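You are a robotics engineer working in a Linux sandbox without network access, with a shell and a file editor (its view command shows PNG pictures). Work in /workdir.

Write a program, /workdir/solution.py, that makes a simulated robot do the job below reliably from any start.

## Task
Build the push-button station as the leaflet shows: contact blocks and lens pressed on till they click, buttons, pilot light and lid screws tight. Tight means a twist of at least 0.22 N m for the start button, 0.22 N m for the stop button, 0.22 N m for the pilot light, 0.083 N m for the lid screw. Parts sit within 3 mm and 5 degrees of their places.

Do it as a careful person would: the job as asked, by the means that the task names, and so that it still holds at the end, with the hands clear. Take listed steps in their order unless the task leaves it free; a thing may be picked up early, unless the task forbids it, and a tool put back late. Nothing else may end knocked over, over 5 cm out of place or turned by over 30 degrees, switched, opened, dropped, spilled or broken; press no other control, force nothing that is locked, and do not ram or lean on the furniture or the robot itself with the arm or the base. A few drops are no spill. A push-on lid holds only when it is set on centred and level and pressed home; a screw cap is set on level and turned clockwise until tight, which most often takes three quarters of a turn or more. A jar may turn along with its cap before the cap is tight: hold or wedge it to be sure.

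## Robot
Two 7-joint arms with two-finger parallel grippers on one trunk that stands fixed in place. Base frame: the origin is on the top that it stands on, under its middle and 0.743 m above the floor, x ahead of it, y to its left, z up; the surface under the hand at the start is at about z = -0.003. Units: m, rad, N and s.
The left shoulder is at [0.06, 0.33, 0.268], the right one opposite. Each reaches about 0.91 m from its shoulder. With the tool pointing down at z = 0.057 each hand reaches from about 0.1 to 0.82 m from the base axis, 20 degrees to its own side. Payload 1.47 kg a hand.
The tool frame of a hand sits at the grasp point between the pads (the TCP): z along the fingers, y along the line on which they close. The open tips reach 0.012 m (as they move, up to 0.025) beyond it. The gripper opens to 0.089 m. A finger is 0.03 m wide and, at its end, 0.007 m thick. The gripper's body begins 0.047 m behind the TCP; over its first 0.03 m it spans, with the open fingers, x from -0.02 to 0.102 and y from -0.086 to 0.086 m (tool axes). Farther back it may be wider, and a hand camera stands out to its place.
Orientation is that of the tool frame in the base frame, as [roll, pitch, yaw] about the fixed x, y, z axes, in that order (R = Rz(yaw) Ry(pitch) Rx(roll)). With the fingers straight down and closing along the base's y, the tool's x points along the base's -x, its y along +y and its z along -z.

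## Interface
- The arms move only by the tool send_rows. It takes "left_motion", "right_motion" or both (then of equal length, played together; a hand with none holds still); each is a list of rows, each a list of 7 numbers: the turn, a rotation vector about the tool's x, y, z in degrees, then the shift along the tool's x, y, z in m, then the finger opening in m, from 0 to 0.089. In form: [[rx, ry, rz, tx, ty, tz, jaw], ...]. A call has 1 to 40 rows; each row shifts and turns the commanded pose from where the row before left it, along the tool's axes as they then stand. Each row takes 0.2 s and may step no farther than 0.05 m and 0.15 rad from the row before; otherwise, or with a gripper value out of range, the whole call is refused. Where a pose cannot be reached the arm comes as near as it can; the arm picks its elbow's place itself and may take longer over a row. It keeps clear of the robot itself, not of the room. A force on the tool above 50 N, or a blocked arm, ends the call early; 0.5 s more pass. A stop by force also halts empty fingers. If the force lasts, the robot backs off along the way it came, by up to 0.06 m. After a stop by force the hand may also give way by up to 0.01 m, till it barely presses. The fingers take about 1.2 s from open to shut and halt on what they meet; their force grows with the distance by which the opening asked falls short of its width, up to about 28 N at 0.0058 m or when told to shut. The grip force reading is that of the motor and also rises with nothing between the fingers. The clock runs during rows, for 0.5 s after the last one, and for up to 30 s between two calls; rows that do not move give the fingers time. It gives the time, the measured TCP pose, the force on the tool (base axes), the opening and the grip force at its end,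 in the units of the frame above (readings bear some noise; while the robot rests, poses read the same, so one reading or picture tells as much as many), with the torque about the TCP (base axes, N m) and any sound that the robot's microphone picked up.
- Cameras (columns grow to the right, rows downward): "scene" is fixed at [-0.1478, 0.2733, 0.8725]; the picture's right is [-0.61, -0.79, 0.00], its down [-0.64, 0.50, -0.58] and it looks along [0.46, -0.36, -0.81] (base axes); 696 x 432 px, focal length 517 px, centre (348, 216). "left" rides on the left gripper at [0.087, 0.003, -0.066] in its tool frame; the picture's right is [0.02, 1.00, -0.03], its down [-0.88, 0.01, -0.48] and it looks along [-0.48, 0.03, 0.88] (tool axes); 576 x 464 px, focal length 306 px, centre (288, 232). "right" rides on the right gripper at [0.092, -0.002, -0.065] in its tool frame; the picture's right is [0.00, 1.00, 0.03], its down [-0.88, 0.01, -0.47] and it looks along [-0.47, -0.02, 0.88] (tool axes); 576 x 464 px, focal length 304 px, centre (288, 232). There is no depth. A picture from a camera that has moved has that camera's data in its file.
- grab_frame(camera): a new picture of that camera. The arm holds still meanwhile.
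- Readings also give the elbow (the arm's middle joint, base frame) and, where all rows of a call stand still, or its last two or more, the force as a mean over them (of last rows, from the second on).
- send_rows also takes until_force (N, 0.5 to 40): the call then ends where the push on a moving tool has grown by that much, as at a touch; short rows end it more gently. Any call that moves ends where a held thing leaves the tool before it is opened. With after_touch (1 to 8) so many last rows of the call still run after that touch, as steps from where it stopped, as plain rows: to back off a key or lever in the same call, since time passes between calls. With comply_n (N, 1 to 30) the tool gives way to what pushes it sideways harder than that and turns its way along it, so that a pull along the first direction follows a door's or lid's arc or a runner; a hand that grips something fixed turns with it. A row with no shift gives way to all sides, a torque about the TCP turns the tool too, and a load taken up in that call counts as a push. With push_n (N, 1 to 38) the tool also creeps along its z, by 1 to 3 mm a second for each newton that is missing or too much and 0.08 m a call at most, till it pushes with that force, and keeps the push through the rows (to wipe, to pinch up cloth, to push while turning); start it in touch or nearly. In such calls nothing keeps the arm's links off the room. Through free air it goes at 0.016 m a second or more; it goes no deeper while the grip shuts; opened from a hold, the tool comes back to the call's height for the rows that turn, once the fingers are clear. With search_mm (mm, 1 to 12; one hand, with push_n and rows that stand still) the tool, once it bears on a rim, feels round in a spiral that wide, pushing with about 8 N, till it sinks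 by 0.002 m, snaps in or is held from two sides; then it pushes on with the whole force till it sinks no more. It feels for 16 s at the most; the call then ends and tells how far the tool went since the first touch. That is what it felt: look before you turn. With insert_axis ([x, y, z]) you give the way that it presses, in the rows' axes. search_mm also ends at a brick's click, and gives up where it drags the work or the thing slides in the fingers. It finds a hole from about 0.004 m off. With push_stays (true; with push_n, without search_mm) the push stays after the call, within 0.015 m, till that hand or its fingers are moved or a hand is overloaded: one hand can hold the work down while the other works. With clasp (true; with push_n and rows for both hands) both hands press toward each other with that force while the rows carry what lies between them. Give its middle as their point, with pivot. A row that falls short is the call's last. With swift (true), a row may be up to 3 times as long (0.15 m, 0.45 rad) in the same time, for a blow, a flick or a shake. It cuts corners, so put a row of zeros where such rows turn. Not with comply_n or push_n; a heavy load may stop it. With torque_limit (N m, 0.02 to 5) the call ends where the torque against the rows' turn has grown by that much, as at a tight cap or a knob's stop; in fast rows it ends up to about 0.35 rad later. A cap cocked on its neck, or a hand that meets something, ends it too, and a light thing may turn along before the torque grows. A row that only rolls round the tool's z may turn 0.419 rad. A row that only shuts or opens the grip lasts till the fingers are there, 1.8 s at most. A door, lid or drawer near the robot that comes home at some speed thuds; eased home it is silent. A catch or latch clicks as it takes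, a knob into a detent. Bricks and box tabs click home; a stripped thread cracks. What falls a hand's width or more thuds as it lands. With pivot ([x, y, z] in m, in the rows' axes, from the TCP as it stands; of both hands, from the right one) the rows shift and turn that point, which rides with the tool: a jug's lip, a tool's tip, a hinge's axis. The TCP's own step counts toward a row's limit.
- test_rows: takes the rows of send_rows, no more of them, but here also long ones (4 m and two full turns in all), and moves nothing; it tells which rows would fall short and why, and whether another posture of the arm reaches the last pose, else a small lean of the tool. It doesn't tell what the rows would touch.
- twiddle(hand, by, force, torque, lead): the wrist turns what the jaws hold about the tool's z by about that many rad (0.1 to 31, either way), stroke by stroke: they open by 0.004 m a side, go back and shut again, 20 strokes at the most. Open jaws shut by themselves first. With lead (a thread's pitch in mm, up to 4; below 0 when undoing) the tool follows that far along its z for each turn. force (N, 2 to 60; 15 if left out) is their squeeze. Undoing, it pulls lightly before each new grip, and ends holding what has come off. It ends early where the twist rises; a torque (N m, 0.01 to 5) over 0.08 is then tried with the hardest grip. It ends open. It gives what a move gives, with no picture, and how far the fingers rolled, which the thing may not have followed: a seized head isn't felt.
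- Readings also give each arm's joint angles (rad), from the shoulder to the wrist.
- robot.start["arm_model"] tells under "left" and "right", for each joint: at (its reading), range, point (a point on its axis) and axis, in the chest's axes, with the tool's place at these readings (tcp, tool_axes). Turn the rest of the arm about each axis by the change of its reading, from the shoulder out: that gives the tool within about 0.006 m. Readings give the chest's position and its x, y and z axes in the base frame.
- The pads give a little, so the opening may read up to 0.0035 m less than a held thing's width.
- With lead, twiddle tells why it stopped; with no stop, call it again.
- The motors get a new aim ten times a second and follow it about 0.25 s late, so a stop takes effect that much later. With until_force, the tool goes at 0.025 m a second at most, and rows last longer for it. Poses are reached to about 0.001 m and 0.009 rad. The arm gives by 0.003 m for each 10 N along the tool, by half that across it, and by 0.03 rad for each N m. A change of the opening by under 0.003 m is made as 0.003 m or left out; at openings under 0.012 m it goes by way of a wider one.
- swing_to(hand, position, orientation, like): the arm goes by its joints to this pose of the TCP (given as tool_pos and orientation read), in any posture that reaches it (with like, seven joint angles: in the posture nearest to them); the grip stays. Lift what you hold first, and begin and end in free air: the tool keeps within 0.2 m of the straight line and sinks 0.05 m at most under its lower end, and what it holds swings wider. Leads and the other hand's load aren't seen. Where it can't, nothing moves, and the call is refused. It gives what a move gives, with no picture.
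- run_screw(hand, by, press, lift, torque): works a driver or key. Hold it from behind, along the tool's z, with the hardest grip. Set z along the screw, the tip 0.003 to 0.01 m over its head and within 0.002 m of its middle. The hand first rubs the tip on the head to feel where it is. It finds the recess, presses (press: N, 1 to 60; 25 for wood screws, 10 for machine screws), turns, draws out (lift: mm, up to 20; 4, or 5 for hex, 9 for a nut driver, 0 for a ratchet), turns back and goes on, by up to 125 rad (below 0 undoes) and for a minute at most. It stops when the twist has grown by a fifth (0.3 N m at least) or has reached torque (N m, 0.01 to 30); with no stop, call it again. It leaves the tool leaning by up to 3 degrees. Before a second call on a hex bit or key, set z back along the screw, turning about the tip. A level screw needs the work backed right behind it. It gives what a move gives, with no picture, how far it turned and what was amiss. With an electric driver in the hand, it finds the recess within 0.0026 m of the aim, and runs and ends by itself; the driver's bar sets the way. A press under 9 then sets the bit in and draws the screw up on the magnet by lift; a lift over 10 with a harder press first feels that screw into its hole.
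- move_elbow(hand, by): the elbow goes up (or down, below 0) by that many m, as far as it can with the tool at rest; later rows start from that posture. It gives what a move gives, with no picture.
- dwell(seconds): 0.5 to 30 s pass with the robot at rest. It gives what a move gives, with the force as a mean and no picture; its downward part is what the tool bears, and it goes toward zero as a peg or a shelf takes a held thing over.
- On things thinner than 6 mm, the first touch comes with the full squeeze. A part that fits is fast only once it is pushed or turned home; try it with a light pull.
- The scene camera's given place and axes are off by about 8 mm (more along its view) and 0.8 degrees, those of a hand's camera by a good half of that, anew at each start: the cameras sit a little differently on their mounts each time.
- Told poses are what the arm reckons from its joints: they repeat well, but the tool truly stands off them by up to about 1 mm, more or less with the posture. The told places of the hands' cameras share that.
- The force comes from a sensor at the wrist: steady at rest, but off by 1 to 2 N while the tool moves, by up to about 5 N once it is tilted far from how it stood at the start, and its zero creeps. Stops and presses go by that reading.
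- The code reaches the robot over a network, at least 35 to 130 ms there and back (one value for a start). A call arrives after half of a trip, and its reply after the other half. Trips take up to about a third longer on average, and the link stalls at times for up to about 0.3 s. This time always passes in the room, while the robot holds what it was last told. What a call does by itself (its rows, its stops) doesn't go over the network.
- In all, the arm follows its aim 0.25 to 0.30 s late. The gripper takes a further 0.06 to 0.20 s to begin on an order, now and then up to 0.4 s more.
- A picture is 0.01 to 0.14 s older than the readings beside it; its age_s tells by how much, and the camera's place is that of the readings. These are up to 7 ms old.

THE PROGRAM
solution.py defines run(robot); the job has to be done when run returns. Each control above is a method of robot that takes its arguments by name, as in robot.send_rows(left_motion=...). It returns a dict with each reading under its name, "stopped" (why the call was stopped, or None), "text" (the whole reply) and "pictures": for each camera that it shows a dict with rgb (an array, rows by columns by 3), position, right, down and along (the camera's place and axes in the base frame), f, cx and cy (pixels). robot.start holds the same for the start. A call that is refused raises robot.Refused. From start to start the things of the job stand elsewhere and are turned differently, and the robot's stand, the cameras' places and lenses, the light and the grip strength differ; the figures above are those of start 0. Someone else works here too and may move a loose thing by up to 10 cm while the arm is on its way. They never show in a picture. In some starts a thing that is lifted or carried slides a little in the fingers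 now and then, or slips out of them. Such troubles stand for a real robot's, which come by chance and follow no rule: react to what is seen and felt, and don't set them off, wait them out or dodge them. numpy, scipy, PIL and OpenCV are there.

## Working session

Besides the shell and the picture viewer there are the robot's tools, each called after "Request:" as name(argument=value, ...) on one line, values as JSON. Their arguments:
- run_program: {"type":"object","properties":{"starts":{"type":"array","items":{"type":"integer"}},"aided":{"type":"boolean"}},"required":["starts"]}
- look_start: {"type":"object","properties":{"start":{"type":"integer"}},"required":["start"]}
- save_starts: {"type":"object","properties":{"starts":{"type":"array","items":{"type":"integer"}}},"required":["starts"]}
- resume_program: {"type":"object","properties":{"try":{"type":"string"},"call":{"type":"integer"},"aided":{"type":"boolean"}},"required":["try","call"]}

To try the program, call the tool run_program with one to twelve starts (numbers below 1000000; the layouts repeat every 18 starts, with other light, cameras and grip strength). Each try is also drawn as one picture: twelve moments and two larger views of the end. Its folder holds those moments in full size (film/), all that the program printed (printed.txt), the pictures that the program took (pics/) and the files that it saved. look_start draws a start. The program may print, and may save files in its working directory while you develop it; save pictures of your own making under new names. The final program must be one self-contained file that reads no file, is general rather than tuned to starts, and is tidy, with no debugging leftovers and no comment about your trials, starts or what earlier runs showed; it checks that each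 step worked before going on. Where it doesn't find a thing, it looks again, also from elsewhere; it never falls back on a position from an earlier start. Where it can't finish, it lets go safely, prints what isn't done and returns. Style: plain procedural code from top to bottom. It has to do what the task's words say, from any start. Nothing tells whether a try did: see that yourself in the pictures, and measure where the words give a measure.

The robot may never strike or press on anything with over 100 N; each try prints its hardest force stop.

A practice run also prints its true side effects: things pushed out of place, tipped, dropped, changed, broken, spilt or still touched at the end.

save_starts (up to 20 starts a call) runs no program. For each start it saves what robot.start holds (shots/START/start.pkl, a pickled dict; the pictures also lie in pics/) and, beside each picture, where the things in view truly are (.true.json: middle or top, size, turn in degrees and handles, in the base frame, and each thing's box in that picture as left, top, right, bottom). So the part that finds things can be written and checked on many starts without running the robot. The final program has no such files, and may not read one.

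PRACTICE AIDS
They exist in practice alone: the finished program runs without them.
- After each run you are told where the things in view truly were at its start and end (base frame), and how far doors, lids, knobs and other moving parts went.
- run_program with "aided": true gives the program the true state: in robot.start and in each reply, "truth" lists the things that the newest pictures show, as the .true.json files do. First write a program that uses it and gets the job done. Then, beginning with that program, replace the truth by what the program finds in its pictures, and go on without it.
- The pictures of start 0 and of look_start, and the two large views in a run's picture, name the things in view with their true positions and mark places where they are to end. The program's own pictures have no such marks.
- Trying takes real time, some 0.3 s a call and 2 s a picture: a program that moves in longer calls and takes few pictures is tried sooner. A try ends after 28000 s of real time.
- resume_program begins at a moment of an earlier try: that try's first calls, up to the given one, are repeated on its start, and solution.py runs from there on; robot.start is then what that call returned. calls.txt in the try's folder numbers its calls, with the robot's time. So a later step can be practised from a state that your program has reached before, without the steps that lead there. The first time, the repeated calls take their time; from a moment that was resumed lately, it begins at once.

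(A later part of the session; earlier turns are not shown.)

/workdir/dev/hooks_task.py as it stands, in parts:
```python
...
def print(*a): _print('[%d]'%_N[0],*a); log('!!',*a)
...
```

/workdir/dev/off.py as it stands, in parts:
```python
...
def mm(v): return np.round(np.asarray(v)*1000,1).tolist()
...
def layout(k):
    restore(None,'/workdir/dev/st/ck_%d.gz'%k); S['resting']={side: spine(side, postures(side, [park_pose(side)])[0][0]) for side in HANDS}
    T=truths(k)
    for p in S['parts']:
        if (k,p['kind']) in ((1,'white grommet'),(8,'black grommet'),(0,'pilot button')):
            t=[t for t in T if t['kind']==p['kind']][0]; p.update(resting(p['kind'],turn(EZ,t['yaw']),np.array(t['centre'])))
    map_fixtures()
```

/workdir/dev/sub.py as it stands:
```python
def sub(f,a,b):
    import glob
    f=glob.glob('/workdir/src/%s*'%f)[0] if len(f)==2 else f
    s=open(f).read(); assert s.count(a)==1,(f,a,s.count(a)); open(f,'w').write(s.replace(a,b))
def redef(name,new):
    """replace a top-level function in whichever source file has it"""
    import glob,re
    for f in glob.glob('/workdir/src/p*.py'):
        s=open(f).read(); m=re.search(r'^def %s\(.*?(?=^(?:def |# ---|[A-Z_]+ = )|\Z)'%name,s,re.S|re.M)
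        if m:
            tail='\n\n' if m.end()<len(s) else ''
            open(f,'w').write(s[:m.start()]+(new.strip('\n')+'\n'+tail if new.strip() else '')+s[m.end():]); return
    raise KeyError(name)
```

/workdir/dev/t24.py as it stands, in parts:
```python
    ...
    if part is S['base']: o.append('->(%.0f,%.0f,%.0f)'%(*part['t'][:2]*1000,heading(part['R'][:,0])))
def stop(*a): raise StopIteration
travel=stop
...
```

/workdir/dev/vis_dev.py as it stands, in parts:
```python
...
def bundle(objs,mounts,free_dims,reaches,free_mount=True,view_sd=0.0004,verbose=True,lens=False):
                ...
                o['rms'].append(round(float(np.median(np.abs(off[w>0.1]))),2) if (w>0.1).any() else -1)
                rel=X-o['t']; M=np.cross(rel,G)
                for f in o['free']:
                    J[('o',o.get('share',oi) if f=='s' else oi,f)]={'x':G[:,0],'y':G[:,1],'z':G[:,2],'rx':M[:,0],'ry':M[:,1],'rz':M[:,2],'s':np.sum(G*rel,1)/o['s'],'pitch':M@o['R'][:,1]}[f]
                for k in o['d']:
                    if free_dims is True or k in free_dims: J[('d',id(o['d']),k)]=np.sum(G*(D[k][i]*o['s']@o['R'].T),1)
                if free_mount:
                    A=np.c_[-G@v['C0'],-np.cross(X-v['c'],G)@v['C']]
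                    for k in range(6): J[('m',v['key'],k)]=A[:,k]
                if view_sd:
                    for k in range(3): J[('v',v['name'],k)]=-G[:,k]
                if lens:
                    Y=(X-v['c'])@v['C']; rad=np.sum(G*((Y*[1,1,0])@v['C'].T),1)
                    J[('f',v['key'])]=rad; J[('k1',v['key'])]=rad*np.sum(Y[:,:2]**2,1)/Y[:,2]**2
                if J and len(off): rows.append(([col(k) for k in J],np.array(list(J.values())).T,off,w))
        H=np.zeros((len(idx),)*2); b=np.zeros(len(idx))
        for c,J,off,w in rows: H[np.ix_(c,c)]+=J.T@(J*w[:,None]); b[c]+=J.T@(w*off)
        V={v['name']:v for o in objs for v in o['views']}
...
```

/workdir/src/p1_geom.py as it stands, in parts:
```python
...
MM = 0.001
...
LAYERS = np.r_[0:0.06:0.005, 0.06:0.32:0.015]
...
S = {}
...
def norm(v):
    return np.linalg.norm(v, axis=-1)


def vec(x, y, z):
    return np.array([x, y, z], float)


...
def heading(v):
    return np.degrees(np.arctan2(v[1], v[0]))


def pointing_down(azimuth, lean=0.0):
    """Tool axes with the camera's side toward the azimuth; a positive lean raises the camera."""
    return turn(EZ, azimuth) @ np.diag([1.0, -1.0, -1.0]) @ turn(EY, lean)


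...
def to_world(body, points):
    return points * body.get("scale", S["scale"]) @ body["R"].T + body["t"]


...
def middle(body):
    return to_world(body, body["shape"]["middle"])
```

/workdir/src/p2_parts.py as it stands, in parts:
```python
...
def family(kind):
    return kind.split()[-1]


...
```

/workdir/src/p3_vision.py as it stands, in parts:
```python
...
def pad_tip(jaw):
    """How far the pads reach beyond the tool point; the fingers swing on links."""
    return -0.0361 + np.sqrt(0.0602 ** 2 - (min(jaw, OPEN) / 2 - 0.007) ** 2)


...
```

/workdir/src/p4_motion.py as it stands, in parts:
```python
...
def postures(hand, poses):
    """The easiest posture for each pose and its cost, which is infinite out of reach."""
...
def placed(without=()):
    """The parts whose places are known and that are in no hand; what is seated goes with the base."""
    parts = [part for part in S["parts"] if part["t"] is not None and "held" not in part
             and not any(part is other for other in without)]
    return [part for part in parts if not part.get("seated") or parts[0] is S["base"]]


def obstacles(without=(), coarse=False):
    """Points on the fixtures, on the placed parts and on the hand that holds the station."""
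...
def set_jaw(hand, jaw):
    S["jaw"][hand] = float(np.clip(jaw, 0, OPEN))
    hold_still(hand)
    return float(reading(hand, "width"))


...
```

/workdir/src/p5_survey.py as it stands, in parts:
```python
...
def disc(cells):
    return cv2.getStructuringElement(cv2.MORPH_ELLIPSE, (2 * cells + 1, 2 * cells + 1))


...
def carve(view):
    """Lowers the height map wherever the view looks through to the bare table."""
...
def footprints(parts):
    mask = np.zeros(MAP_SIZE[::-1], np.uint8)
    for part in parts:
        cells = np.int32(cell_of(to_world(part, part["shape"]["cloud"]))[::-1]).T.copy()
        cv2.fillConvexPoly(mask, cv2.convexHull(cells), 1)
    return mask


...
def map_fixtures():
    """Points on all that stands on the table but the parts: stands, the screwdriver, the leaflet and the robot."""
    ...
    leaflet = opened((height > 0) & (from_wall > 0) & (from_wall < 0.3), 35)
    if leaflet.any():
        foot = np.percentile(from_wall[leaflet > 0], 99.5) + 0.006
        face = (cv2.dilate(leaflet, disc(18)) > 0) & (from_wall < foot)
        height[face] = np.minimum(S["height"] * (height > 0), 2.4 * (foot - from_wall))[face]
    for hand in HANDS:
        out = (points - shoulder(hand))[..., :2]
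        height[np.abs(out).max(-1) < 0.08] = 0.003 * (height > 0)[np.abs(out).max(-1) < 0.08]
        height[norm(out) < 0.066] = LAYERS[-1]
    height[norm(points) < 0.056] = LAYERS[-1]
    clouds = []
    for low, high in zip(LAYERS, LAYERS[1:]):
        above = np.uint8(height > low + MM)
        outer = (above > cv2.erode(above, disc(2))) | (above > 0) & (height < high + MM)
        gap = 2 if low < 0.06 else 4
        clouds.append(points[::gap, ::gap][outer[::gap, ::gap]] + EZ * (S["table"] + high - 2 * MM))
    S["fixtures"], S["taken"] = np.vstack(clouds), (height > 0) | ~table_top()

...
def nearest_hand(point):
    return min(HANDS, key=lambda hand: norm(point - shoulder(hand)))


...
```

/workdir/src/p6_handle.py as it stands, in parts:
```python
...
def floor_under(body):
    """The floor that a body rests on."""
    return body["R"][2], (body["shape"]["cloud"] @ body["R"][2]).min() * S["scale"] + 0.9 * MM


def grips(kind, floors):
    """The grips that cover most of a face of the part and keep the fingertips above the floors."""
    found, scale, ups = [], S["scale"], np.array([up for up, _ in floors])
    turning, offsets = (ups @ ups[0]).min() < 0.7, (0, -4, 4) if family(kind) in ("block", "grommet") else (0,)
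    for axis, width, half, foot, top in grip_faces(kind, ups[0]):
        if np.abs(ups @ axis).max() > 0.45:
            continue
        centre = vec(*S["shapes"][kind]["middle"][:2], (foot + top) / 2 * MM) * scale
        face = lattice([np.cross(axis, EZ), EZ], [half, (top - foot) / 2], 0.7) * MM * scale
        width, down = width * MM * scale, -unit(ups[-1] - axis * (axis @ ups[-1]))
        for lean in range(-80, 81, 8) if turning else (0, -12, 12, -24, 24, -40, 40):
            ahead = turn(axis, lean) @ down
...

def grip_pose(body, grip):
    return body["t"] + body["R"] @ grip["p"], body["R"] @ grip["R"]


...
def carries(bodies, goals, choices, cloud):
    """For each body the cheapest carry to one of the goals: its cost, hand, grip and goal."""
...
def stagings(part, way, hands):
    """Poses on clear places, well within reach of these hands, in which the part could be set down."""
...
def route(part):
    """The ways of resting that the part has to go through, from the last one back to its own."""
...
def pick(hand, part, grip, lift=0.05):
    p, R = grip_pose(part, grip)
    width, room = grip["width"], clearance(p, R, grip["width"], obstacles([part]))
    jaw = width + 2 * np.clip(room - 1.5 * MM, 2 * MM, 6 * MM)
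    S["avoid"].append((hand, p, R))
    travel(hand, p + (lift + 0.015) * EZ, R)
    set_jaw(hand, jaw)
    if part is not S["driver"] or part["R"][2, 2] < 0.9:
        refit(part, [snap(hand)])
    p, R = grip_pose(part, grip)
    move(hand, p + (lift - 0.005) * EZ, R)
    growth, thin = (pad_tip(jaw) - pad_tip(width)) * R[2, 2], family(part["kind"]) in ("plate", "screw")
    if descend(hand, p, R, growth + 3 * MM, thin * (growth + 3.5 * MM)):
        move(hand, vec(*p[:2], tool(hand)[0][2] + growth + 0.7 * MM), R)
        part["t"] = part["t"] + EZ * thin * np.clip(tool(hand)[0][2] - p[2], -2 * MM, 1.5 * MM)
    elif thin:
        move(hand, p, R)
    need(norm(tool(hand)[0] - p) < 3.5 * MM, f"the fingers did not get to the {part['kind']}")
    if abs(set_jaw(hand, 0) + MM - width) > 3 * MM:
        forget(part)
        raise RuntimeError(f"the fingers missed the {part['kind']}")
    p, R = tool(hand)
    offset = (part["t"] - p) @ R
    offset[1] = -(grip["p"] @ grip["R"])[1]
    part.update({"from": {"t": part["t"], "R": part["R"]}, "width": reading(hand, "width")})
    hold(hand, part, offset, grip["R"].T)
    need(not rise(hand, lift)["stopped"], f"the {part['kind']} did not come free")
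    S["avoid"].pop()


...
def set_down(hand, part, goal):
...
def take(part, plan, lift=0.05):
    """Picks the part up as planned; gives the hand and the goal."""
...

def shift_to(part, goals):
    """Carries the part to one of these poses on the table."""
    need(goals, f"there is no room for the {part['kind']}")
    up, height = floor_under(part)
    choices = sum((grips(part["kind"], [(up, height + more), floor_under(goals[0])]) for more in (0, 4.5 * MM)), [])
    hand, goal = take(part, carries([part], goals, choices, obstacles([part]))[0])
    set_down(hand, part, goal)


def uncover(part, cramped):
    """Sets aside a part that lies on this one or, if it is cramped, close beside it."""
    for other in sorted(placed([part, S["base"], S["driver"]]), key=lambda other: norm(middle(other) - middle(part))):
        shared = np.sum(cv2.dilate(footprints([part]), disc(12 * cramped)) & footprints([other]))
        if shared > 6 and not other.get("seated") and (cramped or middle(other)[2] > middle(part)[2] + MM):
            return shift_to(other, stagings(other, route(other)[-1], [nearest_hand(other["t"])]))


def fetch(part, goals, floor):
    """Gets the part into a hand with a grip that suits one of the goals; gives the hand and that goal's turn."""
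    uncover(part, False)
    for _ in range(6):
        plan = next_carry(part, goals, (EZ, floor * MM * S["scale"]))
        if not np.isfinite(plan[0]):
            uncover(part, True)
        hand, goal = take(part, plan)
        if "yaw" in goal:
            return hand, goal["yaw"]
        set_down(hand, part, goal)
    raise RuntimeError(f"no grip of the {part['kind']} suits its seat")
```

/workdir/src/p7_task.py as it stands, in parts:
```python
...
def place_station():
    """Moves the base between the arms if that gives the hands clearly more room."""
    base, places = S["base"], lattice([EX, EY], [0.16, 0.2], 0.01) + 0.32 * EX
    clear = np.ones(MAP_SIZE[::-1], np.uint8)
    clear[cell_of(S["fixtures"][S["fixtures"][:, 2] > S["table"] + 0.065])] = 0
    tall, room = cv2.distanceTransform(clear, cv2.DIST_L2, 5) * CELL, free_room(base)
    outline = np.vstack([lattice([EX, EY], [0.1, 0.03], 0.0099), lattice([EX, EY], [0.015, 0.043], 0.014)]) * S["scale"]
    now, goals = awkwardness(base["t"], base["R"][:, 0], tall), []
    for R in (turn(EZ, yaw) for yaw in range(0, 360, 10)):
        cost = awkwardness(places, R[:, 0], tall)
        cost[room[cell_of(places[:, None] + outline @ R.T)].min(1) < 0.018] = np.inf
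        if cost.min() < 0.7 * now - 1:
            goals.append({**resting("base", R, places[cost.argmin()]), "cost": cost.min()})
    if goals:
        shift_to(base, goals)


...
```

View /workdir/v/a.png

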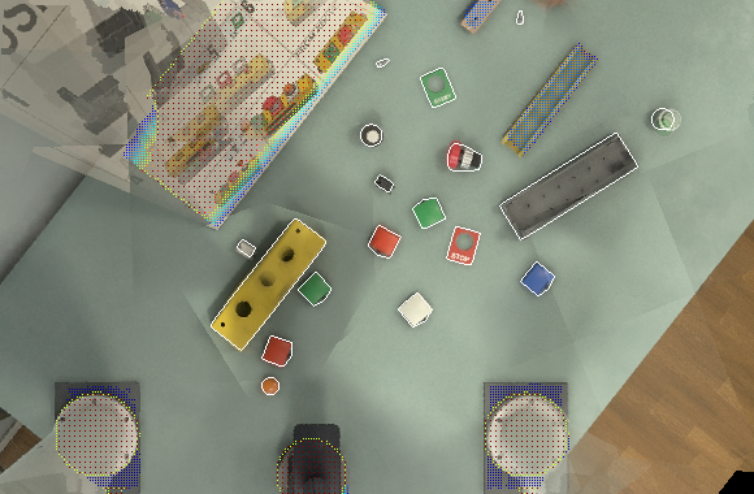

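```bash
cd /workdir && python - <<'E'
exec(open('dev/sub.py').read())
sub('p6','''(0, -4, 4) if family(kind) in ("block", "grommet") else (0,)''','''{"block": (0, -4, 4), "grommet": (-4, -2, 2, 4)}.get(family(kind), (0,))''')
sub('p6','''def grip_pose(body, grip):''','''def pinch(points, middle_x, tip):
    """What pads at this place would hold of the points, all in tool axes: its middle, its width and a cost."""
    depth = np.minimum(14.6 * MM - np.abs(points[:, 0] - middle_x), tip - MM - points[:, 2])
    held = points[depth > 0.5 * MM]
    if len(held) < 2:
        return 0, 0, np.inf
    low, high = held[:, 1].min(), held[:, 1].max()
    one, two = (held[np.abs(held[:, 1] - end) < MM][:, ::2] for end in (low, high))
    skew = norm(one.mean(0) - two.mean(0)) / (high - low + MM)
    taper = np.ptp(points[depth > -2.5 * MM, 1]) - (high - low)
    cost = 3 * skew + 400 * taper + 50 * norm(one.mean(0) + two.mean(0)) + 1.5 * MM / depth.max()
    return (low + high) / 2, high - low, cost if skew < 0.4 and taper < 2.4 * MM and high - low < 0.07 else np.inf


def rough_grips(part):
    """Grips from all sides and at all leans that will do for carrying the part, as it lies, into the open."""
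    centre, found = middle(part), []
    points = to_world(part, part["shape"]["cloud"]) - centre
    square = heading(min(part["R"].T, key=lambda axis: abs(axis[2])))
    for azimuth in range(0, 180, 15):
        for lean in (0, -12, 12, -22, 22, -31, 31, -42, 42, -55, 55):
            R = pointing_down(square + azimuth, lean)
            for height in S["table"] - centre[2] + np.array([0.8, 5, 10]) * MM:
                slides = np.arange(-33, 34, 3) * MM
                tips = (height - slides * R[2, 0] + 15.7 * MM * abs(R[2, 0])) / R[2, 2]
                across, width, cost = np.array([pinch(points @ R, *place) for place in zip(slides, tips)]).T
                usable = np.flatnonzero(cost < 4)
                for k in {cost.argmin(), usable[0], usable[-1]} if len(usable) else ():
                    p = centre + R @ vec(slides[k], across[k], tips[k] - pad_tip(width[k]) - MM)
                    found += [{"p": (p - part["t"]) @ part["R"], "R": part["R"].T @ R * [sign, sign, 1], "width": width[k],
                               "cost": cost[k] + 0.02 * abs(lean), "rough": True} for sign in (1, -1)]
    return found


def grip_pose(body, grip):''')
sub('p6','''    if abs(set_jaw(hand, 0) + MM - width) > 3 * MM:''','''    if abs(set_jaw(hand, 0) + MM - width) > (0.6 * width if "rough" in grip else 3 * MM):''')
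redef('shift_to','''
def shift(part, plan):
    hand, goal = take(part, plan)
    set_down(hand, part, goal)


def clearing(part):
    """The cheapest carry of the part into the open, after a close look at what stands round it."""
    hand = nearest_hand(part["t"])
    for view in close_ups(hand, middle(part), 0.2, (14, 28, 0, -10), 4):
        carve(view)
    map_fixtures()
    return carries([part], stagings(part, route(part)[-1], [hand]), rough_grips(part), obstacles([part]))[0]
''')
redef('uncover','''
def uncover(part, cramped):
    """Sets aside a part that lies on this one or, if it is cramped, close beside it."""
    for other in sorted(placed([part, S["base"], S["driver"]]), key=lambda other: norm(middle(other) - middle(part))):
        shared = np.sum(cv2.dilate(footprints([part]), disc(12 * cramped)) & footprints([other]))
        if shared > 6 and not other.get("seated") and (cramped or middle(other)[2] > middle(part)[2] + MM):
            return shift(other, clearing(other))
''')
sub('p6','''        if not np.isfinite(plan[0]):
            uncover''','''        if plan[0] > 11 and k < 2:
            easier = clearing(part)
            plan = easier if easier[0] + 5 < plan[0] else plan
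        if not np.isfinite(plan[0]):
            uncover''')
sub('p6','''    for _ in range(6):
        plan = next_carry''','''    for k in range(6):
        plan = next_carry''')
sub('p7','''        shift_to(base, goals)''','''        shift(base, carries([base], goals, grips("base", [floor_under(base)]), obstacles([base]))[0])''')
sub('p5','''        height[norm(out) < 0.066] = LAYERS[-1]
''','''        height[norm(out) < 0.066] = 0.02
        height[norm(out) < 0.056] = LAYERS[-1]
''')
s=open('dev/t24.py').read()
s=s.replace("def stop(*a)","def close_ups(*a): return []\n_cl=clearing\ndef clearing(p):\n    t=time.time(); r=_cl(p); o.append('[clear %s %.1f %s %.0fs]'%(p['kind'],r[0],r[1] and (r[1][0],round(np.degrees(np.arcsin(grip_pose(p,r[2])[1][2,0]))),mm(r[2]['width']),round(float(r[2]['cost']),1)),time.time()-t)); return r\ndef stop(*a)")
open('dev/t24.py','w').write(s)
E
sed -i 's/\bshift(other, clearing/carry_out(other, clearing/; s/^def shift(part, plan)/def carry_out(part, plan)/; s/ shift(base, carries/ carry_out(base, carries/' src/p6_handle.py src/p7_task.py
cat > dev/t34.py <<'E'
exec(open('/workdir/dev/off.py').read())
def close_ups(*a): return []
for k,pts in ((2,[(260,-281),(101,-448)]),(4,[(142,385)]),(6,[(159,-408),(65,-234)]),(12,[(220,-393)]),(16,[(425,-294)]),(3,[(70,226),(68,150)]),(7,[(486,-348)]),(9,[(129,-403)]),(17,[(148,288),(422,-176),(344,-314)]),(5,[(65,-469)]),(1,[(109,250)]),(14,[(85,-152),(30,227)]))[int(sys.argv[1])::2]:
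    layout(k)
    for x,y in pts:
        p=min(placed(),key=lambda p:norm(middle(p)-vec(x,y,0)*MM)); t=time.time(); n=len(rough_grips(p)); t1=time.time()-t; r=clearing(p)
        print(k,p['kind'],n,'%.1f'%r[0],r[1] and (r[1][0],'lean',round(np.degrees(np.arcsin(grip_pose(p,r[2])[1][2,0]))),'w',mm(r[2]['width']),round(float(r[2]['cost']),1),postures(r[1],[grip_pose(p,r[2])])[0][0].round(1).tolist()),'%.0f %.0fs'%(t1,time.time()-t-t1))
E
export OMP_NUM_THREADS=1 OPENBLAS_NUM_THREADS=1; (python -u dev/t34.py 0 > dev/a.out 2>&1 & python -u dev/t34.py 1 > dev/b.out 2>&1; wait); cat dev/a.out dev/b.out
```

```text
2 green block 1540 2.7 ('l', 'lean', -12, 'w', 50.5, 0.9, [1.3, 0.9, -0.0, 1.2, -0.2, 1.1, -0.8]) 0 10s
2 red plate 432 3.6 ('r', 'lean', -31, 'w', 37.3, 2.0, [-1.2, -0.2, -0.0, 3.0, -0.1, 0.9, -0.0]) 0 2s
6 red plate 410 5.1 ('r', 'lean', -31, 'w', 45.9, 2.7, [-1.0, -0.3, -0.0, 3.0, 0.3, 0.9, 0.2]) 0 2s
6 white plate 396 6.3 ('r', 'lean', -31, 'w', 34.5, 4.1, [1.2, -0.3, -0.0, 3.0, 0.2, 0.9, 0.1]) 0 3s
16 stop button 2364 2.1 ('r', 'lean', -22, 'w', 49.5, 1.0, [0.3, 0.2, -0.0, 2.5, -0.5, 0.8, -0.7]) 1 11s
7 stop button 2372 3.1 ('r', 'lean', -22, 'w', 32.5, 1.1, [0.1, 0.4, -0.0, 2.1, -0.3, 0.9, -0.6]) 1 11s
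17 white grommet 2170 2.2 ('r', 'lean', -22, 'w', 28.1, 1.1, [1.2, 0.7, 0.1, 1.6, 0.5, 0.8, 1.3]) 0 9s
17 stop button 2372 1.0 ('r', 'lean', 0, 'w', 52.5, 0.4, [0.4, 0.1, 0.0, 2.6, 0.0, 0.4, 0.7]) 1 15s
17 screw 632 5.1 ('r', 'lean', 42, 'w', 9.3, 2.4, [0.5, -0.0, 0.0, 2.9, -1.4, 0.7, 2.7]) 0 4s
1 white grommet 2116 3.8 ('r', 'lean', -22, 'w', 28.7, 1.1, [1.3, 0.5, 0.1, 2.0, 0.7, 0.5, 1.6]) 0 10s
4 screw 494 6.5 ('l', 'lean', -31, 'w', 15.9, 1.9, [-0.6, -0.3, -0.0, 3.1, -0.0, 0.9, -0.0]) 0 2s
12 green plate 998 inf None 0 3s
3 green block 1472 3.7 ('r', 'lean', -31, 'w', 48.3, 1.7, [1.3, 0.5, 0.1, 2.1, 1.0, 0.5, 1.2]) 0 7s
3 blue block 1480 2.2 ('l', 'lean', -31, 'w', 48.8, 1.3, [1.3, -0.0, -0.0, 2.8, 0.2, 0.9, 0.2]) 0 8s
9 screw 620 5.6 ('r', 'lean', -31, 'w', 17.2, 2.0, [-0.9, -0.3, -0.0, 3.1, 0.1, 0.9, 0.0]) 0 2s
5 red plate 458 3.4 ('r', 'lean', -31, 'w', 33.8, 2.1, [-1.6, -0.2, -0.0, 2.9, 0.0, 0.9, 0.0]) 0 2s
14 white plate 478 2.3 ('l', 'lean', -22, 'w', 36.7, 1.8, [1.3, 0.5, 0.0, 2.1, 0.5, 0.8, 0.9]) 0 4s
14 red block 1472 3.0 ('l', 'lean', -31, 'w', 36.5, 1.3, [2.0, -0.3, 0.0, 3.0, -0.1, 0.9, -0.1]) 0 7s
```

```bash
cd /workdir && wc -l src/*.py && cat mk.sh && ls dev
```

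```text
   210 src/p1_geom.py
   109 src/p2_parts.py
   268 src/p3_vision.py
   334 src/p4_motion.py
   458 src/p5_survey.py
   332 src/p6_handle.py
   456 src/p7_task.py
  2167 total
#!/bin/bash
cd /workdir; cat src/p[1-9]*.py dev/hooks_log.py dev/hooks_task.py "$@" > solution.py; python -m pyflakes solution.py 2>/dev/null | head; python -c "import ast;ast.parse(open('solution.py').read())"
a.out
b.out
c1.pkl
c1.py
c2.pkl
c2.py
c3.pkl
c3.py
c4.py
c5.py
c6.py
c7.py
canda.pkl
candb.pkl
diag.py
e1.py
e2.py
e3.py
e4.py
e5.py
e6.py
e7.py
e8.py
e9.py
hooks0.py
hooks_log.py
hooks_task.py
kin0.py
lib0.py
m0.pkl
m0b.pkl
mont.py
near.pkl
noblocks.py
o1.py
o2.py
o3.py
o4.py
o5.py
o6.py
o7.py
o8.py
off.py
p1_geom.py
p3_vision.py
s0.pkl
s1.pkl
s11.pkl
s2.pkl
s3.pkl
s7.pkl
screws.pkl
st
sub.py
t1.py
t10.py
t11.py
t12.py
t13.py
t14.py
t15.py
t16.py
t17.py
t18.py
t19.py
t2.py
t20.py
t21.py
t22.py
t23.out
t23.py
t24.out
t24.py
t3.py
t30.py
t31.py
t32.py
t33.py
t34.py
t4.py
t5.py
t6.py
t7.py
t8.py
t9.py
vis_dev.py
vw.py
x.py
```

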